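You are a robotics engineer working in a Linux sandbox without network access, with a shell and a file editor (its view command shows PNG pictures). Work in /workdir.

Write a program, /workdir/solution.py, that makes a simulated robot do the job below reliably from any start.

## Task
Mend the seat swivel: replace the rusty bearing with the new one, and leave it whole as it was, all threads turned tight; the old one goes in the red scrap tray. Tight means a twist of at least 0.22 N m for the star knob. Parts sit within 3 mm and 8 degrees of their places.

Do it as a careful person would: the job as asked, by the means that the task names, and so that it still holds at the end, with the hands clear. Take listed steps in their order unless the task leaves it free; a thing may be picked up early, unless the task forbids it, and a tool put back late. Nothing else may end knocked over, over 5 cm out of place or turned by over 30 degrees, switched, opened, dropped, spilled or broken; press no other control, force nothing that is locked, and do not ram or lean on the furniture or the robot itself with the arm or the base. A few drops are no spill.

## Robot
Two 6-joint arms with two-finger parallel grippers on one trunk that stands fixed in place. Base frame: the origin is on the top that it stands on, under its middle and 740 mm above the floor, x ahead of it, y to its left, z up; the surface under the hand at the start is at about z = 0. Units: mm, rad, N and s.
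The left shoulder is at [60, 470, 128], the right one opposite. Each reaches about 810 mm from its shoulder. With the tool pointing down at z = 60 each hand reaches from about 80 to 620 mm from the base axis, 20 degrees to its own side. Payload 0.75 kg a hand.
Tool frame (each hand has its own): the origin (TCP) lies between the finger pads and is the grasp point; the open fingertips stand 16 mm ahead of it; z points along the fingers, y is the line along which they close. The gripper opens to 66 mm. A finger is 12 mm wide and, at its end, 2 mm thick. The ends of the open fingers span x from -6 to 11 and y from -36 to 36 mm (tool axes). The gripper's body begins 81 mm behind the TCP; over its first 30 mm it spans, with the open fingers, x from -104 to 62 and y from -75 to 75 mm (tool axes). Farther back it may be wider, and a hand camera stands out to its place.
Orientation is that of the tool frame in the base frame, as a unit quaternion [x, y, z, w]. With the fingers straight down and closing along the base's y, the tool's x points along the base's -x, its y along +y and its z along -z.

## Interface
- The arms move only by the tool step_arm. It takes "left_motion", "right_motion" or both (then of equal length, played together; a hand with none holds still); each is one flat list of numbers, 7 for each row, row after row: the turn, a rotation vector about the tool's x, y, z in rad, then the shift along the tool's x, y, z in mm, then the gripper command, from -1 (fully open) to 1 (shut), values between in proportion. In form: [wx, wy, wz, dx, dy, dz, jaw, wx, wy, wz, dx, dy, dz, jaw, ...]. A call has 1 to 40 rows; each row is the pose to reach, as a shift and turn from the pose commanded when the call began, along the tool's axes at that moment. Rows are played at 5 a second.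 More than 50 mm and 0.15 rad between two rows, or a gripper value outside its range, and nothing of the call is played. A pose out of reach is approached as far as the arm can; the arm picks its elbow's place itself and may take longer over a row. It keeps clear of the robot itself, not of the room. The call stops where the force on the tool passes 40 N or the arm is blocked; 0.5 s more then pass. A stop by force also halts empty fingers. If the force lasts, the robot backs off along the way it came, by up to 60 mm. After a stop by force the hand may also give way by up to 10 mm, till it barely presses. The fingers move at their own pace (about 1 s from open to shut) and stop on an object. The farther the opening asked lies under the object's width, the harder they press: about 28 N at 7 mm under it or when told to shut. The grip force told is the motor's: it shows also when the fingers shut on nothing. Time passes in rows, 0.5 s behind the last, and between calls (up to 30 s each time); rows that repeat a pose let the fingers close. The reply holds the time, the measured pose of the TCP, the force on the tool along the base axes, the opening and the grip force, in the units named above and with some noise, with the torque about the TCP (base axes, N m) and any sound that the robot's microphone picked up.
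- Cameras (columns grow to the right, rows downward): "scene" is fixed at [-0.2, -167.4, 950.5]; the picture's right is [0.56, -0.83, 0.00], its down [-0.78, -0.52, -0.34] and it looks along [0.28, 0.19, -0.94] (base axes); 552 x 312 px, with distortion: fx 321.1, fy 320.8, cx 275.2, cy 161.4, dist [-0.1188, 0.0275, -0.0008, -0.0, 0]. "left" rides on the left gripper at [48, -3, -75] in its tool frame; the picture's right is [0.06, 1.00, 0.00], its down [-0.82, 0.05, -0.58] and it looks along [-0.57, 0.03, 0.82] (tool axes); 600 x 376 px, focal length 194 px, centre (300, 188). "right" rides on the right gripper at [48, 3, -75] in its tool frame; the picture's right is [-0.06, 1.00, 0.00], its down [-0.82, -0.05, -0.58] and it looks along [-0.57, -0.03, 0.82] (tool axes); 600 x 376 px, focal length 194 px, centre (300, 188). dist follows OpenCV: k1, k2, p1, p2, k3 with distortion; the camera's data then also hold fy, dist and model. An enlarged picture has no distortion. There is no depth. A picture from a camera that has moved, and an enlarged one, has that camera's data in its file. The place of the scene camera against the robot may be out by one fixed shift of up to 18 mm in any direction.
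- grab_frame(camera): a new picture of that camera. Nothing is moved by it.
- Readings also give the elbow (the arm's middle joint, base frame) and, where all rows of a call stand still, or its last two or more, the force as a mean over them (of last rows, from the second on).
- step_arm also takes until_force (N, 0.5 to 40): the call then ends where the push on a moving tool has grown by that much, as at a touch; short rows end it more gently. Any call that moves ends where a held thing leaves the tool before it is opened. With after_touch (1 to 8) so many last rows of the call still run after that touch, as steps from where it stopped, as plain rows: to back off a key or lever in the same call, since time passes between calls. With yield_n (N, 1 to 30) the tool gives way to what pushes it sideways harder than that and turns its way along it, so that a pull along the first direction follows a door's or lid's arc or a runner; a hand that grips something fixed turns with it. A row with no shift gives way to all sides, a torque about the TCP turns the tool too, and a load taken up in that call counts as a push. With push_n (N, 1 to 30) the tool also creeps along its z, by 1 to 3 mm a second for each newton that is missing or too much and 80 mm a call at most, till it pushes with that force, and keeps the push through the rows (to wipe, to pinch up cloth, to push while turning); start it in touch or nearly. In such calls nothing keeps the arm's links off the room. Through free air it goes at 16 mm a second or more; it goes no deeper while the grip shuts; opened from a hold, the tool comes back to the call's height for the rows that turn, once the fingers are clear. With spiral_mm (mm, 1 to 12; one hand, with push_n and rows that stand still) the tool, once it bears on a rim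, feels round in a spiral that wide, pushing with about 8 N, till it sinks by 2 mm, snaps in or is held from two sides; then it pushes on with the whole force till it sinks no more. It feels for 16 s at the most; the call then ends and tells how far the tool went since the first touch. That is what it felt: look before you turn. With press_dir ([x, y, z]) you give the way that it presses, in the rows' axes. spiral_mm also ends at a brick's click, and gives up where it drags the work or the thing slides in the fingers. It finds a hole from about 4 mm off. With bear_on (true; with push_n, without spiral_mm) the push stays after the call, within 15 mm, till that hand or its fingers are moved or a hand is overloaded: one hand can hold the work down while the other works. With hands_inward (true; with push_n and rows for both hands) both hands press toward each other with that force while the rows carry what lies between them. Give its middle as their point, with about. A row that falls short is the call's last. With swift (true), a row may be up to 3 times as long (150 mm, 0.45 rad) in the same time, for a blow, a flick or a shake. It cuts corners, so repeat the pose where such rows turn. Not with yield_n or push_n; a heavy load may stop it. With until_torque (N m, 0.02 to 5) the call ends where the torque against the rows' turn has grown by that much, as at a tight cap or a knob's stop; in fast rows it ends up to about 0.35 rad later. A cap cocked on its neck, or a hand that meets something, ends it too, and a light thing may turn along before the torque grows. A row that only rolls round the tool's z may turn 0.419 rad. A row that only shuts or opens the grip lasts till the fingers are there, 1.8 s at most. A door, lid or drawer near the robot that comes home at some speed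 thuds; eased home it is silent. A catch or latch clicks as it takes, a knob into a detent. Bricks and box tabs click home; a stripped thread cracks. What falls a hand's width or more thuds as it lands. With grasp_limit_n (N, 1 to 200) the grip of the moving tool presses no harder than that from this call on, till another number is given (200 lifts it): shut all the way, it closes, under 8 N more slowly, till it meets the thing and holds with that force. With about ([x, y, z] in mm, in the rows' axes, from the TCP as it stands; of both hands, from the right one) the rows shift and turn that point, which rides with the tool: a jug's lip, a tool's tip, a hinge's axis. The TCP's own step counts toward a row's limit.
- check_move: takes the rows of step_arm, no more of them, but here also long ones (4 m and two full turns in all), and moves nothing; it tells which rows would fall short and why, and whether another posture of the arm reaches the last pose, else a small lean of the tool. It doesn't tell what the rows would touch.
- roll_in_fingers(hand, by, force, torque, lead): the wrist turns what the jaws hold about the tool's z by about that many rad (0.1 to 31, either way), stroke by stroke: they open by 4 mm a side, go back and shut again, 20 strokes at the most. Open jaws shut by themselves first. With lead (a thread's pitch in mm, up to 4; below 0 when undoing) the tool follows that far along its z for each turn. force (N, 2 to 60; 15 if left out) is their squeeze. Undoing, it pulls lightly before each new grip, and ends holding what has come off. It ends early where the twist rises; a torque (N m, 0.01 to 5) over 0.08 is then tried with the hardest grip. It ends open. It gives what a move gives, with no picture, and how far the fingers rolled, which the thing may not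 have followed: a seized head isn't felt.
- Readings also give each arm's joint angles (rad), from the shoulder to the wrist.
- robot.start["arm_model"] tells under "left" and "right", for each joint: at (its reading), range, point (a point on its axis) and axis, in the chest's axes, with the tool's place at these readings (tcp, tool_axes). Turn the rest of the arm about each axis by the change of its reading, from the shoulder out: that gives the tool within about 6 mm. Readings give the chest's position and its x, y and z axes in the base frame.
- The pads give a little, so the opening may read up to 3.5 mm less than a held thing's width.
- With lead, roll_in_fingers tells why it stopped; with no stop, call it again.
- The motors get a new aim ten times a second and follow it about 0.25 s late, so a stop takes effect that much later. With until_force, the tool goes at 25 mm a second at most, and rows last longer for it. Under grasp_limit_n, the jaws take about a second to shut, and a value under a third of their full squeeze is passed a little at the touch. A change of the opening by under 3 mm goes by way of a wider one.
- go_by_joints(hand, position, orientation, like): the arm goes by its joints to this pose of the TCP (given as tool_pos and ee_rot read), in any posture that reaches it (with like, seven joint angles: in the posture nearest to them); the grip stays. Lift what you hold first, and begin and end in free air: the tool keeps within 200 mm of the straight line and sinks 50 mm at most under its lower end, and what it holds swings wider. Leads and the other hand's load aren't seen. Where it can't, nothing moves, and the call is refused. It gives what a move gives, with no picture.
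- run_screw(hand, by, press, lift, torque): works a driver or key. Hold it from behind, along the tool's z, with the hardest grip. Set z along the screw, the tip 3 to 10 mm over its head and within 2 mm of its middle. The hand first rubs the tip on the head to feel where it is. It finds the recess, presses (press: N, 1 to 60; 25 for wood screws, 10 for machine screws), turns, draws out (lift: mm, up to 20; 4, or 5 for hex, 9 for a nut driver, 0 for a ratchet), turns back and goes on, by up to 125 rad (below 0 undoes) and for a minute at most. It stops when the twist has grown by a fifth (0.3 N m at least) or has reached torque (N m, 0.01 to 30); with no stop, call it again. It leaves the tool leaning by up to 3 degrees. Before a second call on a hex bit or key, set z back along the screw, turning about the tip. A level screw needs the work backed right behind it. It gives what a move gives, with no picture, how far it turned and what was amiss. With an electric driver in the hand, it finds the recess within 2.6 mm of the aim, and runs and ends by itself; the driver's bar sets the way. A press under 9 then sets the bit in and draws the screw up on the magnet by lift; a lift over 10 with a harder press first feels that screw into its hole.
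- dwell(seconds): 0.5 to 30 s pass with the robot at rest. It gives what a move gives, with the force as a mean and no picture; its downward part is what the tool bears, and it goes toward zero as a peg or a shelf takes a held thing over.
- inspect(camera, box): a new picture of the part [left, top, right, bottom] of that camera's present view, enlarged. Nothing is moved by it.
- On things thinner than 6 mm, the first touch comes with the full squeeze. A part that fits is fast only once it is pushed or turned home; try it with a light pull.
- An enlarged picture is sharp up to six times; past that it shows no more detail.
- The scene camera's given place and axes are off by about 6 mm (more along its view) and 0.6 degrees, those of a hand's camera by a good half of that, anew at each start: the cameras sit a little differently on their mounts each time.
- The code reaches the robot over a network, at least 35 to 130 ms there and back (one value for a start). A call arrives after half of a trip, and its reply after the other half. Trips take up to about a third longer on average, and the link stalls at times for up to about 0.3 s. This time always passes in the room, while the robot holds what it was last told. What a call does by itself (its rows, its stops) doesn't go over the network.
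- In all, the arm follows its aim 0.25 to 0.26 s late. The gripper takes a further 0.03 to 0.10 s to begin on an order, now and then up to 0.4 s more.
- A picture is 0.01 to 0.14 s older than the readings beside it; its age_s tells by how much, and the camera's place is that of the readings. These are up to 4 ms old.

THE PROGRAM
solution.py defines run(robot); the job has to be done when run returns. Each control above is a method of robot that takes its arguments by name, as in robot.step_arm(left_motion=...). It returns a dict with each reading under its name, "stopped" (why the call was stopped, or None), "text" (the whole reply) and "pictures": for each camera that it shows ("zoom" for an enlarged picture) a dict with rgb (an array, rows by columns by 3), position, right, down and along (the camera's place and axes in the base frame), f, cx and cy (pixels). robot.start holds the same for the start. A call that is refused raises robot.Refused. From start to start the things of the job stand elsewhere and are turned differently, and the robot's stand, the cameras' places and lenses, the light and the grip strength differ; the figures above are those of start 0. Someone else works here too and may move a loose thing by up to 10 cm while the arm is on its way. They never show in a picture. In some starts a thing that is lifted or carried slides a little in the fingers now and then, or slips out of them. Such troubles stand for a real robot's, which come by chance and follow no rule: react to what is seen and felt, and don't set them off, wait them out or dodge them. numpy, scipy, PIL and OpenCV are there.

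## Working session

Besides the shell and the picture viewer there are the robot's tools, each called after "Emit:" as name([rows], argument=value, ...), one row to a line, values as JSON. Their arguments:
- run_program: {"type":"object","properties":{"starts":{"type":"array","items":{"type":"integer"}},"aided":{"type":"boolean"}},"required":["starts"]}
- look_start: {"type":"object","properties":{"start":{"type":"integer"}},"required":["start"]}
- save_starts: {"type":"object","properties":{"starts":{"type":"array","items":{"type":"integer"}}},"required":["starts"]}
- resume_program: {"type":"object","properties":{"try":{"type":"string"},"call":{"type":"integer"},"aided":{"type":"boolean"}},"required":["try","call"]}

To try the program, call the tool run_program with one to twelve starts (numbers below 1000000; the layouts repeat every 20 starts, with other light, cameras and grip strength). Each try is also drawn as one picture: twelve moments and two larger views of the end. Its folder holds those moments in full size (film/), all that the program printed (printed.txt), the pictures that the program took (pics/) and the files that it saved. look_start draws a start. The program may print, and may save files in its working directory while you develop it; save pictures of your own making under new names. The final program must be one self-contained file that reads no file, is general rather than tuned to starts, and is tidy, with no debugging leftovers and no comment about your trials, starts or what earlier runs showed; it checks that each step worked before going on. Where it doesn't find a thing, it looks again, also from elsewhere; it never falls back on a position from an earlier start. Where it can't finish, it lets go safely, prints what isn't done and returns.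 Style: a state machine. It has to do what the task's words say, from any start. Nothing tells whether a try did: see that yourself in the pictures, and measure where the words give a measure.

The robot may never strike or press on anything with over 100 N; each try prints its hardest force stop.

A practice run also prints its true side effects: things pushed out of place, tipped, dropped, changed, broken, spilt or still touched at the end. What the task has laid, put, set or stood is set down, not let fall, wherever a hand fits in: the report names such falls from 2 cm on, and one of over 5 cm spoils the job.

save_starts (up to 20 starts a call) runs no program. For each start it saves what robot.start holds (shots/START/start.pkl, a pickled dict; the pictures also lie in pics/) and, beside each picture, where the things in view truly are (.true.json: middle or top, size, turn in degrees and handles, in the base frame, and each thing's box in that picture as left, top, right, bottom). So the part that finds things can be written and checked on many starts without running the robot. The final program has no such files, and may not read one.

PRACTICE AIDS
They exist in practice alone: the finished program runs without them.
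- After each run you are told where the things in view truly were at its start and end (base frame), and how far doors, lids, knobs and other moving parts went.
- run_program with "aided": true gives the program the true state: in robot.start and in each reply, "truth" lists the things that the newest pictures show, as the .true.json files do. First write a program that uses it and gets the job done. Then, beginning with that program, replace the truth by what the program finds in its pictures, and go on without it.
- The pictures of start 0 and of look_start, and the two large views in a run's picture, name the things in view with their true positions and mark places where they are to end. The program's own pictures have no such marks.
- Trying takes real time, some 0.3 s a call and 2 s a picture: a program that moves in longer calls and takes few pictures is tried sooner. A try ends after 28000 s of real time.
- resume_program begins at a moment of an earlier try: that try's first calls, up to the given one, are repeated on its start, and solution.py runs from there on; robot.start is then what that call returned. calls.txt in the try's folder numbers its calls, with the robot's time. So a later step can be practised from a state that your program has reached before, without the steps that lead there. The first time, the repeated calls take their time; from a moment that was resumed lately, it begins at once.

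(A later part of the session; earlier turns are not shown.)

```bash
cd /workdir; cat src/f_job.py
```

```text
# ---------------------------------------------------------------- the job

SAG = 22.0
ROLL = 2.8
PITCH = 1.25
TIGHT = 0.34
STEEP = 0.6
PATIENCE = 500
SETBACK = 20
LOOKOUTS = ((250, 170), (200, 20), (340, 260), (150, 200))


def level(frame):
    return pose(rot_z(yaw_of(frame)), frame[:3, 3])


def apart(frame, other):
    return np.linalg.norm(frame[:2, 3] - other[:2, 3])


def turned(frame, other):
    return np.linalg.norm(difference(frame, other)[:3])


def grip_pose(arm, part, frame, turn, lean):
    """The tool's pose for pinching a part that lies at `frame`."""
    return arm.pointing(frame[:3, 3] + part.pinch * UP, turn, lean, (2.5 if lean else 0.0, 0.0, 10.0))


def open_for(part):
    return min(part.width + (27.0 if part.width > 35 else 14.0), 66.0)


class Job:
    """The state machine. Each state is a method that does one step, checks it and returns the next state."""

    def __init__(self, robot):
        self.arms = [Arm(robot, side) for side in ("left", "right")]
        self.old = make_bearing("rusty bearing", ((0.38, 0.9), (0.3, 0.9)))
        self.new = make_bearing("new bearing", ((-0.2, 0.17), (-0.2, 0.25)))
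        self.spider, self.collar, self.knob, self.tray = make_spider(), make_collar(), make_knob(), make_tray()
        self.stack = [self.old, self.spider, self.collar, self.knob]
        self.wanted = [self.new] + self.stack[1:]
        self.stand = self.spider_yaw = None
        self.scrapped = self.tight = self.askew = self.reviewed = False
        self.arm = self.part = self.grip = self.held = self.bound = self.goal = None
        self.patience, self.fumbles, self.strokes = PATIENCE, 0, 0
        self.blocked, self.vantages = [], list(LOOKOUTS)

    # ---- what is where

    def seat(self, part, yaw=0.0):
        return self.stand @ pose(rot_z(yaw), (0.0, 0.0, part.seat))

    def on_table(self):
        return [thing for thing in self.wanted + [self.old, self.tray] if thing.frame is not None and thing not in self.stack]

    def obstacles(self, but):
        things = [apply(thing.frame, thing.points) for thing in self.on_table() + self.stack if thing is not but]
        return np.concatenate(things + [apply(self.stand, STAND_POINTS), CLEAR_AREA + self.stand[:3, 3], TRUNK])

    def grounded(self, frame):
        """The pose of a loose part that lies about here: on the table, on the stand or on an arm of the spider."""
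        across = np.abs(apply(inv(self.stand), frame[:3, 3])[:2])
        ground = FOOT[:, 2].max() if across.max() < 45 else PLATE[:, 2].max() if (across < [60, 75]).all() else 0.0
        return lifted(frame, (ARM_TOP if frame[2, 3] > 60 else ground) - frame[2, 3])

    def in_tray(self):
        return (np.abs(apply(inv(self.tray.frame), self.old.frame[:3, 3])) < [45, 35, 18]).all()

    def left_to_do(self):
        return (["the rusty bearing is not in the scrap tray"] * (not self.scrapped)
                + [f"the {part.name} is not on the post" for part in self.wanted if part not in self.stack]
                + ["the star knob is not tight"] * (not self.tight)
                + ["the swivel has not been seen to be whole"] * (not self.reviewed))

    # ---- looking

    def glimpse(self, arm):
        """A first sight of the stand, from high up: its fit, and its place and turn by the arm's readings."""
        for (x, y), proof in zip(self.vantages, (0.9, 0.85, 0.75, 0.7)):
            arm.go(arm.pointing(np.array([x, arm.sign * max(y, 200.0), 290.0])))
            if arm.calibrate(proof):
                picture = arm.look()
                fit = find_stand(picture)
                show('find stand', picture, fit)  # dev
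                if fit.found:
                    seen = picture.camera @ fit.frame
                    upright = rot_z(yaw_of(seen)) @ seen[:3, :3].T
                    return fit, arm.read[:3, 3] + upright @ (seen - arm.read)[:3, 3], yaw_of(seen)
        raise Trouble("the stand is not to be seen")

    def sight(self, arm, proof=0.75):
        """Correct the arm's readings by a picture of the stand; False if it doesn't show where it was.
        A surprising picture is believed only after the arm has had time to come to rest."""
        bodies = [apply(inv(self.stand) @ part.frame, body) for part in self.stack for body in part.bodies]
        for rested in (False, True):
            if rested:
                arm.note(arm.robot.dwell(seconds=3.0))
            fit = match_stand(arm.look(apply(self.stand, np.r_[PLATE, STUD]), 16), self.stand, bodies, proof)
            if fit is None:
                continue
            surprise = np.linalg.norm((self.stand @ inv(fit.frame) @ inv(arm.mount) - arm.tool)[:3, 3])
            if surprise > 3 * arm.error.doubt(arm.joints, arm.load) + 3.0:
                say('SURPRISE', surprise, arm.error.doubt(arm.joints, arm.load))  # dev
                if not rested:
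                    continue
                self.jog_stand(surprise)
            arm.learn(fit, self.stand)
            return True
        return False

    def regain_stand(self, arm, proof=0.75):
        """Bring the camera over the stand and sight it; if it isn't there, search for it anew."""
        for x, y in LOOKOUTS:
            out = unit((self.stand[:3, 3] - arm.chain.shoulder) * [1, 1, 0])
            self.travel(arm, arm.pointing(self.stand[:3, 3] - 45 * out + 185 * UP, lean=0.1))
            if self.sight(arm, proof):
                return
            self.travel(arm, arm.pointing(np.array([x, arm.sign * y, 260.0]), lean=0.14))
            picture = arm.look()
            fit = find_stand(picture)
            if fit.found:
                seen, yaw = picture.camera @ fit.frame, yaw_of(self.stand)
                moved = pose(rot_z(yaw + wrap(yaw_of(seen) - yaw, np.pi)), seen[:3, 3] * [1, 1, 0])
                for part in self.stack:
                    part.frame = moved @ inv(self.stand) @ part.frame
                self.stand = moved
                self.jog_stand(8.0)
            proof = min(proof, 0.6)
        raise Trouble("the stand is not to be seen")

    def jog_stand(self, distance):
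        """Allow for the stand having slid by about that much."""
        for arm in self.arms:
            arm.error.epoch += distance ** 2

    def look_at(self, arm, thing, guess, reach):
        steps = reach * np.r_[np.eye(3), -np.eye(3)]
        return arm.look(np.concatenate([apply(guess, thing.points) + step for step in steps]), 4)

    def check(self, arm, part, guess, reach, turn=0.12):
        """Look closely for a part on the post near the guessed pose, and note where it is."""
        above = self.stack[self.stack.index(part) + 1:] if part in self.stack else []
        hiding = [apply(other.frame, body) for other in above for body in other.bodies]
        if part is not self.knob:
            hiding += [apply(self.stand, STUD)] + [apply(self.stand, SHANK_END)] * (part is not self.collar)
        fit = match(self.look_at(arm, part, guess, reach), part, guess, reach, turn, hidden_by=hiding)
        if fit is not None:
            part.frame = level(fit.frame)
        return fit is not None

    def recognise(self, arm, thing, guess):
        """Look closely for a loose thing near the guessed pose, in each way that it may lie, and note the likeliest."""
        picture, best = self.look_at(arm, thing, guess, 14), -np.inf
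        for form in thing.forms():
            if best > 0.9:
                break
            if form.tip:
                turn = thing.forms()[0].period if form.tip == np.pi else form.period
                fit = match(picture, form, self.grounded(guess), 12, turn / 2, 0.06, depth=2.0)
            else:
                fit = match(picture, form, guess, 12, form.period / 2 if thing.fallen or thing is self.knob else 0.2)
            if fit is None:
                continue
            height = abs((fit.frame - self.grounded(fit.frame))[2, 3])
            if fit.share - 0.01 * height > best and not (form.tip and height > 5 + arm.error.doubt(arm.joints, arm.load)):
                best = fit.share - 0.01 * height
                if thing is self.tray:
                    middle = picture.project(apply(inv(picture.camera), fit.frame[:3, 3]))
                    thing.move_to(pose(fit.frame[:3, :3], on_plane(picture, middle, 0.0)))
                else:
                    thing.lie(form.tip).move_to(fit.frame)
        return best > -np.inf

    def spot(self, arm, thing):
        """Look for a loose thing from where the arm is: first where it last was, then all over the picture."""
        if thing.frame is not None and self.recognise(arm, thing, thing.frame):
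            return True
        picture, tried = arm.look(), []
        for ground, farthest in [(0.0, np.inf)] + [(ARM_TOP, self.spider.radius)] * (thing.fallen and self.spider in self.stack):
            for guess in (guess for form in thing.forms() for guess in candidates(picture, form, ground, 2 if form.tip else 3)):
                if 25 < apart(guess, self.stand) < farthest and all(np.abs(guess - other)[:3, 3].max() > 10 for other in tried):
                    tried.append(guess)
                    if self.recognise(arm, thing, self.grounded(guess)):
                        return True
        return False

    def seek(self, thing):
        """Look for a thing on the table, from more and more places."""
        if any(self.spot(arm, thing) for arm in self.arms):
            return
        nearer = thing.frame is not None and thing.frame[1, 3] < 0
        for x, y in LOOKOUTS:
            for arm in self.arms[::-1] if nearer else self.arms:
                self.travel(arm, arm.pointing(np.array([x, arm.sign * y, 200.0]), lean=0.14))
                if self.spot(arm, thing):
                    return
        raise Trouble(f"the {thing.name} is not to be seen")

    def hold(self, frame):
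        """Note that the part in the fingers is at this pose."""
        self.held = inv(self.arm.tool) @ frame
        self.arm.carried = [apply(self.held, body) for body in self.part.bodies]

    def check_load(self):
        """See how the part lies in the fingers; it may have slid, or swung about the pads."""
        arm, part = self.arm, self.part
        if not self.gripping():
            raise Trouble(f"the {part.name} is no longer in the fingers")
        picture = arm.look(apply(arm.tool @ self.held, part.points), 30, load=False)
        for pivot, reach in [(0.0, 5), (0.0, 14)] + [(way * angle, 8) for angle in (0.2, 0.4, 0.6) for way in (1, -1)]:
            guess = arm.tool @ PADS @ pose(rot([0.0, pivot, 0.0])) @ inv(PADS) @ self.held
            fit = match(picture, part, guess, reach, 0.025 * reach, 0.017 * reach)
            if fit is not None:
                return self.hold(fit.frame)
        raise Trouble(f"the {part.name} has shifted in the fingers")

    def well_held(self):
        """Whether the part still lies in the fingers much as it was gripped. The knob must turn on the wrist's axis."""
        moved = self.grip @ self.held
        slide, tilt = np.linalg.norm(moved[:2, 3] + self.part.pinch * moved[:2, 2]), np.linalg.norm(moved[:2, 2])
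        say('held', self.part.name, 'slide', round(slide, 1), 'z', round(moved[2, 3], 1), 'tilt', round(tilt, 3))  # dev
        if self.part is self.knob:
            return slide < 3.0 and tilt < 0.07 and -8.0 < moved[2, 3]
        return slide < 7.0 and tilt < 0.2 and self.part.pinch - self.part.height - 3.0 < moved[2, 3]

    def gripping(self):
        return -5.0 < self.arm.opening - self.part.width < 3.0

    # ---- moving about

    def clear_height(self, arm):
        """The TCP's height at which the hand and its load pass over the stand."""
        top = max([POST_TOP] + [part.frame[2, 3] + part.height for part in self.stack])
        return top + (15.0 if arm.carried else 11.0) + arm.hang()

    def travel(self, arm, target):
        """Go up, across and down to the target, with the other arm out of the way."""
        for other in self.arms:
            if other is not arm and not other.parked:
                self.park(other)
        self.cross(arm, target)

    def cross(self, arm, target):
        """A wide turn of the wrist goes by way of its middle, so that it never runs into its end."""
        line = np.linspace(arm.tool[:2, 3], target[:2, 3], 20)
        near = np.linalg.norm(line - self.stand[:2, 3], axis=1).min() < 160
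        height = self.clear_height(arm) if near else 60.0 + arm.hang()
        if apart(arm.tool, target) > 12 or turned(arm.tool, target) > 0.7:
            arm.rise(height)
            if abs(arm.rolled) > 1.5 and lean_of(arm.tool) < 0.4:
                arm.roll(-arm.rolled)
                arm.rise(height)
            if turned(arm.tool, target) > 2.0:
                arm.go(arm.pointing(arm.tool[:3, 3] + SAG * UP))
            arm.go(lifted(target, max(height + SAG - target[2, 3], 0.0)))
        arm.glide(arm.toward(target), 16.0)

    def park(self, arm):
        self.cross(arm, arm.pointing(np.array([255.0, arm.sign * 320.0, 235.0])))
        arm.parked = True

    def let_go(self):
        arm, part = self.arm, self.part
        part.frame = level(arm.tool @ self.held)
        arm.set_jaw(open_for(part))
        self.held, arm.carried, arm.load = None, [], 0.0

    # ---- planning

    def moves(self):
        """What is to be done next, from what is on the post: pairs of a part and where it is bound, the best first.
        A part that has fallen onto the stand is cleared away first; one that can't go straight on is put down anew."""
        if self.askew or self.stack != self.wanted[:len(self.stack)]:
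            part, bound = self.stack[-1], "tray" if self.stack[-1] is self.old else "table"
        elif not self.scrapped:
            part, bound = self.old, "tray"
        elif self.stack != self.wanted:
            part, bound = self.wanted[len(self.stack)], "post"
        elif not self.tight:
            part, bound = self.knob, "post"
        else:
            return []
        astray = [(other, "table") for other in self.wanted
                  if other is not part and other not in self.stack and apart(other.frame, self.stand) < 110]
        return astray + [(part, "upright" if part.tip else bound), (part, "table")]

    def strain(self, arm, tool, obstacles):
        """How awkward a pose is for the arm; from 100 on it is short of reach or of room, or too much for the wrist."""
        out, turn, lean = apart(tool, self.stand), arm.turn_of(tool), lean_of(tool)
        slack = min(arm.slack(tool), arm.slack(lifted(tool, (POST_TOP + 32 if out < 160 else 90) - tool[2, 3])))
        room = hand_room(apply(inv(tool), obstacles), open_for(self.part)) if out > 20 else np.inf
        cramped = 220 - np.linalg.norm(arm.chain.wrist(tool)[:2])
        wrung = abs(turn) > 2.3 or lean > 0.92 or lean > STEEP and abs(np.cos(turn)) > 0.6
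        return (4 * abs(turn) + 0.8 * max(45 - slack, 0) + 3 * max(14 - room, 0) + 0.5 * max(cramped, 0)
                + 100 * (slack < -8 or room < 1 or cramped > 45 or wrung))
< truncated lines 300-398 >
...be seen")
        self.spider_yaw = yaw_of(inv(self.stand) @ self.spider.frame)
        self.spider.frame = self.seat(self.spider, self.spider_yaw)
        self.sight(self.arm)
        return self.find_things

    def find_things(self):
        """Find the tray and the new bearing."""
        self.seek(self.tray)
        self.seek(self.new)
        return self.choose

    def choose(self):
        """Take up the most pressing move that a hand can make."""
        if self.patience < 0:
            return self.finish
        if self.spider_yaw is None:
            return self.study
        if self.new.frame is None:
            return self.find_things
        moves = self.moves()
        for self.part, self.bound in moves:
            if self.plan():
                return self.approach
        if moves:
            raise Trouble(f"no hand can get at the {self.part.name}")
        return self.review

    def approach(self):
        """Bring the open hand over the part in two steps, looking at it after each."""
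        arm, part = self.arm, self.part
        arm.set_jaw(open_for(part))
        mounted = part in self.stack
        tool = part.frame @ self.grip
        for gap in (max(self.clear_height(arm) - tool[2, 3], 30.0) if mounted else 75.0 - 25 * lean_of(tool), 20.0):
            expected, tip = part.frame, part.tip
            self.travel(arm, lifted(expected @ self.grip, gap))
            if mounted:
                if not self.sight(arm) or not self.check(arm, part, expected, 5, part.period / 2):
                    raise Trouble(f"the {part.name} is not to be seen on the post")
                if part is self.knob:
                    return self.wind
            else:
                if not self.spot(arm, part):
                    self.seek(part)
                    return self.choose
                if apart(part.frame, expected) > 25 or turned(part.frame, expected) > 0.3 or part.tip != tip:
                    return self.choose
        return self.grasp

    def grasp(self):
        """Come down on the part and shut the fingers."""
        arm, part = self.arm, self.part
        arm.settle(part.frame @ self.grip, 0.8, 1.3)
        arm.set_jaw(0.0)
        say('shut', part.name, arm.opening, (inv(arm.tool) @ part.frame @ self.grip)[:3, 3])  # dev
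        if not self.gripping():
            raise Trouble(f"the fingers have missed the {part.name}")
        self.hold(part.frame)
        if part in self.stack:
            self.jog_stand(0.5)
            if part is self.knob:
                return self.screw if self.bound == "post" else self.unscrew
        return self.lift

    def wind(self):
        """Turn the open hand back to where a stroke begins, with the fingers square to the knob's lobes."""
        arm, knob = self.arm, self.knob
        self.strokes += 1
        if self.strokes > 16:
            raise Trouble("the star knob turns without end")
        way = 1 if self.bound == "post" else -1
        roll = -way * ROLL - arm.rolled
        arm.roll(roll + way * (way * (yaw_of(arm.tool) + np.pi - roll - yaw_of(knob.frame)) % knob.period))
        if not self.sight(arm) or not any(self.check(arm, knob, knob.frame, 4, turn) for turn in (0.2, knob.period / 2)):
            raise Trouble("the star knob is not to be seen on the post")
        heading = yaw_of(arm.tool) + np.pi
        heading += wrap(yaw_of(knob.frame) - heading, knob.period)
        self.grip = inv(knob.frame) @ grip_pose(arm, knob, knob.frame, heading - arm.heading(knob.frame[:3, 3]), 0.0)
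        say('knob', (inv(self.stand) @ knob.frame)[:3, 3], np.degrees(yaw_of(knob.frame)))  # dev
        return self.grasp

    def comes_off(self):
        """Pull at the held knob, a little harder than the joints' friction; True if it rises."""
        arm = self.arm
        command, z = arm.command, arm.tool[2, 3]
        for _ in range(5):
            before = arm.tool[2, 3]
            arm.glide(lifted(arm.command, 2.5))
            say('  pull', round(arm.tool[2, 3] - z, 1), round(arm.push, 1))  # dev
            if arm.push < (-18 if arm.tool[2, 3] < before + 0.6 else -24):
                break
            if arm.tool[2, 3] > z + 3:
                return True
        arm.glide(command, 5.0)
        return False

    def unscrew(self):
        """One stroke anticlockwise."""
        arm = self.arm
        self.tight = False
        if self.strokes == 1:
            arm.roll(-0.24, 0.06)
        angle = -ROLL - arm.rolled
        arm.roll(angle, sink=PITCH * angle / (2 * np.pi))
        if self.knob.frame[2, 3] > THREAD_START - 2.5 and self.comes_off():
            return self.lift
        self.let_go()
        return self.wind

    def lift(self):
        """Lift the part straight off the post or the table."""
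        arm, part = self.arm, self.part
        mounted = part in self.stack
        if mounted:
            self.stack.remove(part)
        self.askew, self.strokes, self.fumbles, arm.load = False, 0, 0, part.load
        arm.rise(self.clear_height(arm) if mounted else arm.tool[2, 3] + 25)
        self.check_load()
        if mounted and not self.sight(arm, 0.6):
            raise Trouble("the stand is not where it was")
        if self.bound == "upright":
            arm.rise(arm.tool[2, 3] + 30)
            self.held, self.bound = self.held @ part.righting, "table"
            part.lie(part.next_tip)
        return self.carry

    def carry(self):
        """Take the part over to where it is bound."""
        arm, part = self.arm, self.part
        if self.fumbles > 2 or self.patience < 0 or self.bound == "post" and not self.well_held():
            self.bound = "table"
        strain, self.goal = self.aim(arm, arm.tool, self.held, self.places(arm))
        say('aim', part.name, self.bound, round(strain, 1), self.goal is not None and self.goal[:3, 3])  # dev
        if strain >= 100:
            if self.bound == "table":
                self.blocked.clear()
                raise Trouble(f"there is no room for the {part.name}")
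            self.bound = "table"
            return self.carry
        gap = POST_TOP + 14 - part.seat if self.bound == "post" else 90.0
        self.travel(arm, lifted(self.goal, gap) @ inv(self.held))
        if self.fumbles <= 2:
            self.check_load()
        if self.bound == "post":
            return self.line_up
        if self.bound == "tray":
            if not self.spot(arm, self.tray):
                self.seek(self.tray)
                return self.carry
            if apart(self.tray.frame, self.goal) > 10:
                return self.carry
        return self.lay

    def lay(self):
        """Set the part down on the table or in the tray, and see that it lies there."""
        arm, part = self.arm, self.part
        tool = self.goal @ inv(self.held)
        tool = lifted(tool, max(self.goal[2, 3] - apply(tool, HAND_CORNERS)[:, 2].min(), 0.0))
        z = tool[2, 3]
        arm.glide(arm.toward(lifted(tool, 20.0)), 12.0)
        arm.lower(tool, [z + 7, z], z - 20)
        if self.fumbles <= 2 and arm.tool[2, 3] > z + 5:
            self.check_load()
            if arm.tool[2, 3] - arm.hang() > self.goal[2, 3] + (16 if self.bound == "tray" else 12):
                raise Trouble(f"the {part.name} does not get down")
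        arm.ease()
        self.let_go()
        arm.rise(arm.tool[2, 3] + 50)
        if not self.spot(arm, part):
            raise Trouble(f"the {part.name} does not lie where it was put")
        if part is self.old:
            self.scrapped = self.in_tray()
        return self.choose

    def line_up(self):
        """Bring the part's bore exactly over the post."""
        arm, part = self.arm, self.part
        if part is self.knob:
            arm.roll(-ROLL - arm.rolled)
            self.goal = pose(rot_z(yaw_of(arm.tool @ self.held)), self.goal[:3, 3])
        for _ in range(4):
            if not self.sight(arm):
                raise Trouble("the stand is not where it was")
            above = lifted(self.goal, POST_TOP + 5 - part.seat) @ inv(self.held)
            if apart(above, arm.tool) < 0.8 and abs((above - arm.tool)[2, 3]) < 3:
                break
            arm.settle(above, 0.5, 2.0)
            self.check_load()
        return self.insert if part is not self.knob or self.well_held() else self.carry

    def insert(self):
        """Lower the part down the post to its seat, or the knob onto the start of the thread."""
        arm, part = self.arm, self.part
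        line = self.goal @ inv(self.held)
        entry = line[2, 3] + part.entry - part.seat
        rest = THREAD_START if part is self.knob else part.seat
        depth = line[2, 3] + rest - part.seat
        self.jog_stand(0.5)
        arm.lower(line, [entry, depth], depth - 7, entry - 2)
        if abs(arm.tool[2, 3] - depth) > 1.2:
            self.check_load()
        part.frame = level(arm.tool @ self.held)
        say('inserted', part.name, 'over rest', round(part.frame[2, 3] - rest, 1), (arm.tool - line)[:2, 3])  # dev
        if not self.gripping() or part.frame[2, 3] > rest + 1.8:
            raise Trouble(f"the {part.name} does not go down the post")
        self.stack.append(part)
        if part is self.knob:
            return self.screw
        arm.ease()
        self.let_go()
        arm.rise(arm.tool[2, 3] + 25)
        if not self.sight(arm) or not self.check(arm, part, self.goal, 4) or abs(part.frame[2, 3] - part.seat) > 2.5:
            raise Trouble(f"the {part.name} does not sit in its place")
        say('seated', part.name, (inv(self.stand) @ part.frame)[:3, 3], np.degrees(yaw_of(inv(self.stand) @ part.frame)))  # dev
        return self.choose

    def screw(self):
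        """One stroke clockwise, slowly near the end; near the start a pull tells whether the thread has caught."""
        arm, knob = self.arm, self.knob
        z = knob.frame[2, 3]
        starting, ending = z > THREAD_START - 1.0, z < knob.seat + 2.8
        if starting and self.strokes:
            arm.glide(lifted(arm.command, -4.0))
        angle = ROLL - arm.rolled
        if arm.roll(angle, 0.07 if ending else 0.25, PITCH * angle / (2 * np.pi), until_torque=0.15):
            if ending:
                return self.tighten
            self.askew = True
            raise Trouble("the star knob jams")
        say('stroke', round(arm.tool[2, 3], 1), round(arm.push, 1), round(arm.twist, 2))  # dev
        if starting:
            arm.ease()
            if self.comes_off():
                self.stack.remove(knob)
                raise Trouble("the thread has not caught")
        self.let_go()
        return self.wind

    def tighten(self):
        """Turn on in small steps until the twist is well over what counts as tight."""
        arm = self.arm
        for _ in range(30):
            say('  tighten', round(arm.rolled, 3), round(arm.twist, 3), round(rotvec(inv(arm.read) @ arm.command)[2], 3))  # dev
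            if arm.twist >= TIGHT or arm.rolled > ROLL + 0.1:
                break
            arm.roll(0.03)
        self.tight = arm.twist >= TIGHT
        self.let_go()
        return self.choose if self.tight else self.wind

    def review(self):
        """Look the finished swivel over."""
        arm = self.arm
        arm.rise(self.clear_height(arm))
        self.regain_stand(arm)
        for part, turn in ((self.knob, self.knob.period / 2), (self.spider, 0.12)):
            if not self.check(arm, part, part.frame, 4, turn) or abs(part.frame[2, 3] - part.seat) > 2.5:
                raise Trouble(f"the {part.name} does not sit in its place")
            say('final', part.name, (inv(self.stand) @ part.frame)[:3, 3], np.degrees(yaw_of(inv(self.stand) @ part.frame)))  # dev
        self.reviewed = True
        return self.finish

    def finish(self):
        """Set down what may still be held, and take the hands away."""
        if self.held is not None:
            self.arm.lower(self.arm.tool, [0.0], 0.0)
            self.let_go()
        for arm in self.arms:
            if not arm.parked and self.stand is not None:
                self.park(arm)

    def recover(self):
        """After a setback: try again with what is still in the fingers, or else get the hand clear."""
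        arm, part = self.arm, self.part
        if self.stand is None:
            return self.survey
        if part is None:
            return self.choose
        if self.held is not None and self.gripping() and part not in self.stack:
            self.fumbles += 1
            if self.bound == "table" and self.goal is not None and apart(arm.tool, self.goal) < 30:
                self.blocked.append(apply(self.goal, part.points))
            arm.rise(self.clear_height(arm) if apart(arm.tool, self.stand) < 160 else 50 + arm.hang())
            return self.carry
        if self.held is not None:
            self.let_go()
        arm.set_jaw(open_for(part))
        arm.rise(self.clear_height(arm))
        return self.take_stock

    def take_stock(self):
        """See where the part last handled is now: on the table below the hand, on the post, or elsewhere."""
        arm, part = self.arm, self.part
        if part in self.stack:
            self.stack.remove(part)
        part.frame = lying = pose(part.frame[:3, :3], part.frame[:3, 3] * [1, 1, 0])
        part.fallen = True
        if apart(lying, self.stand) < 60 or not self.spot(arm, part):
            self.regain_stand(arm, 0.6)
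            part.lie(0.0)
            for z in np.arange(part.seat + 3, part.entry + 5, 9.0):
                guess = pose(lying[:3, :3], self.stand[:3, 3] + z * UP)
                if self.check(arm, part, guess, 6, part.period / 2) and apart(part.frame, self.stand) < 5:
                    self.stack.append(part)
                    self.askew |= part is not self.knob and part.frame[2, 3] > part.seat + 2.5
                    return self.choose
            part.frame = lying
            self.seek(part)
        self.askew = False
        if part is self.old:
            self.scrapped = self.in_tray()
        return self.choose

    def step(self, state, refusal):
        """Run one state and return the next. Patience wears with each state, and faster with each setback:
        when it is used up the job is wound up, and when that fails too it is left."""
        self.patience -= 1
        try:
            state = state()
        except (Trouble, refusal) as trouble:
            print(f"Setback: {trouble}")
            self.patience -= SETBACK
            state = self.recover
        if state is None or self.patience < -6 * SETBACK:
            return None
        return self.finish if self.patience < -3 * SETBACK else state


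def run(robot):
    job = Job(robot)
    state = job.survey
    while state is not None:
        enter(job, state)  # dev
        state = job.step(state, robot.Refused)
    undone = job.left_to_do()
    print("Not done: " + "; ".join(undone) if undone else "The swivel is mended.")
```

```bash
cd /workdir; sed -n 296,402p src/f_job.py; python dev/build.py dev stop=8
```

```text
        cramped = 220 - np.linalg.norm(arm.chain.wrist(tool)[:2])
        wrung = abs(turn) > 2.3 or lean > 0.92 or lean > STEEP and abs(np.cos(turn)) > 0.6
        return (4 * abs(turn) + 0.8 * max(45 - slack, 0) + 3 * max(14 - room, 0) + 0.5 * max(cramped, 0)
                + 100 * (slack < -8 or room < 1 or cramped > 45 or wrung))

    def free_spots(self, arm, part, taken):
        """Places on the table, away from the points taken, where a part can wait; the handiest first."""
        spots = np.array([(x, y) for x in range(int(part.radius) + 70, 341, 20) for y in range(-340, 341, 20)], float)
        gaps = cKDTree(taken[:, :2]).query(spots)[0] - part.radius
        slack = np.array([arm.chain.slack(pose(DOWN, (*spot, 40.0))) for spot in spots])
        out, way, reach = (np.linalg.norm(spots - place[:2], axis=1)
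                           for place in (self.stand[:3, 3], part.frame[:3, 3], arm.chain.shoulder))
        cost = 0.6 * out + 0.4 * way + 0.4 * reach + 6 * np.maximum(45 - gaps, 0) + 3 * np.maximum(185 - out, 0)
        chosen = []
        for k in np.argsort(cost):
            if gaps[k] > 12 and slack[k] > 10 and reach[k] > 230 and all(np.abs(spots[k] - other[:2]).max() > 30 for other in chosen):
                chosen.append(np.r_[spots[k], 0.0])
        return chosen[:16]

    def places(self, arm):
        """Where the part may go, the best first. A small part that is put by leaves room for the spider."""
        if self.bound == "post":
            return [self.seat(self.part)[:3, 3]]
        if self.bound == "tray":
            return [np.r_[self.tray.frame[:2, 3], TRAY_FLOOR]]
        taken = np.concatenate([self.obstacles(self.part)] + self.blocked)
        if self.old in self.stack and self.spider in self.stack and self.part is not self.spider:
            for spot in self.free_spots(arm, self.spider, taken)[:1]:
                taken = np.concatenate([taken] + [spot + ring(share * self.spider.radius, 0) for share in (0.3, 0.65, 1)])
        return self.free_spots(arm, self.part, taken)

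    def righting_strain(self, arm, frame, obstacles):
        """How awkward it would be to pick the tipped part up from this pose and swing it upright on the spot."""
        part, turn = self.part, yaw_of(frame) - arm.heading(frame[:3, 3])
        tools = [grip_pose(arm, part, frame, turn + np.pi * (lean > 0), lean) for lean in part.leans[-2:]]
        swing = frame @ inv(part.righting) @ inv(frame)
        return min(self.strain(arm, tool, obstacles) + self.strain(arm, swing @ tool, obstacles) for tool in tools)

    def aim(self, arm, tool, held, places):
        """The least strain with which the part, held like this, gets from the tool's pose to one of the places,
        and its pose there. The wrist swings best sideways, so a tipped knob is put down across the arm."""
        part = self.part
        obstacles = self.obstacles(part)
        if self.bound == "post" and part is self.spider:
            goals = [(20.0 * (k > 0), self.seat(part, self.spider_yaw + k * np.pi / 2)) for k in range(4)]
        else:
            sideways = part.tip or lean_of(inv(held)) > STEEP
            turns = [np.copysign(np.pi / 2, arm.turn_of(tool))] if sideways else [0.0, -0.5, 0.5, -1.0, 1.0]
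            yaw = yaw_of(inv(held)) + np.pi
            goals = [(2.0 * rank, pose(rot_z(arm.heading(place) + turn - yaw), place))
                     for rank, place in enumerate(places) for turn in turns]
            if part.tip and self.bound == "table":
                goals = [(cost + 0.4 * min(self.righting_strain(arm, goal, obstacles), 150), goal) for cost, goal in goals]
        return min(((cost + self.strain(arm, goal @ inv(held), obstacles), goal) for cost, goal in goals),
                   key=lambda option: option[0], default=(np.inf, None))

    def plan(self):
        """Choose the arm and its grip for the part, to suit both where it is and where it is bound."""
        part, options = self.part, []
        obstacles = self.obstacles(part)
        carried = part.frame @ part.righting if self.bound == "upright" else part.frame
        for arm in self.arms:
            places, turns, step = self.places(arm), span(1.5, 0.5), min(part.period, np.pi)
            if step:
                turns = wrap(yaw_of(part.frame) - arm.heading(part.frame[:3, 3]), step) + step * span(1, 1)
            for lean in part.leans:
                for turn in turns:
                    tool = grip_pose(arm, part, part.frame, turn, lean)
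                    strain = 20 * abs(lean) + self.strain(arm, tool, obstacles) - 0.02 * arm.slack(tool)
                    if strain < 100:
                        strain += 20 * abs(lean) * (not part.tip) + 2 * (arm is not self.arm)
                        strain += self.aim(arm, tool, inv(tool) @ carried, places if part.tip else places[:2])[0]
                        options.append((strain, arm, inv(part.frame) @ tool))
        strain, self.arm, self.grip = min(options, key=lambda option: option[0], default=(np.inf, self.arm, None))
        say('plan', part.name, self.bound, 'strain', round(strain, 1), self.arm and self.arm.side, self.grip is not None and (round(lean_of(self.grip), 2), round(self.arm.turn_of(part.frame @ self.grip), 2)))  # dev
        return strain < 100

    # ---- states

    def survey(self):
        """Find the stand with both hand cameras; it is the mark that all places are reckoned from."""
        fits, places, yaws = zip(*[self.glimpse(arm) for arm in self.arms])
        gap = wrap(yaws[1] - yaws[0], np.pi)
        if abs(gap) > 0.25 or np.linalg.norm((places[1] - places[0])[:2]) > 60:
            self.vantages.append(self.vantages.pop(0))
            raise Trouble("the cameras disagree about the stand")
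        self.stand = pose(rot_z(yaws[0] + gap / 2), np.mean(places, 0) * [1, 1, 0])
        for arm, fit, yaw in zip(self.arms, fits, yaws):
            arm.learn(fit, self.stand @ pose(rot_z(np.pi * round(wrap(yaw - yaw_of(self.stand)) / np.pi))), 1.0)
        for part in self.stack:
            part.frame = self.seat(part)
        say('stand', self.stand[:3, 3], np.degrees(yaw_of(self.stand)))  # dev
        return self.study

    def study(self):
        """Let each arm that can reach the stand sight it from near by, and see how the spider is turned."""
        slacks = {arm: arm.slack(pose(DOWN, self.stand[:3, 3] + 150 * UP)) for arm in self.arms}
        for arm in sorted(self.arms, key=slacks.get):
            if slacks[arm] > -70:
                self.arm = arm
                self.regain_stand(arm, 0.6)
        if self.arm is None or not self.check(self.arm, self.spider, self.seat(self.spider), 8, np.pi / 4):
            raise Trouble("the spider is not to be seen")
        self.spider_yaw = yaw_of(inv(self.stand) @ self.spider.frame)
        self.spider.frame = self.seat(self.spider, self.spider_yaw)
        self.sight(self.arm)
        return self.find_things
1829 lines
```

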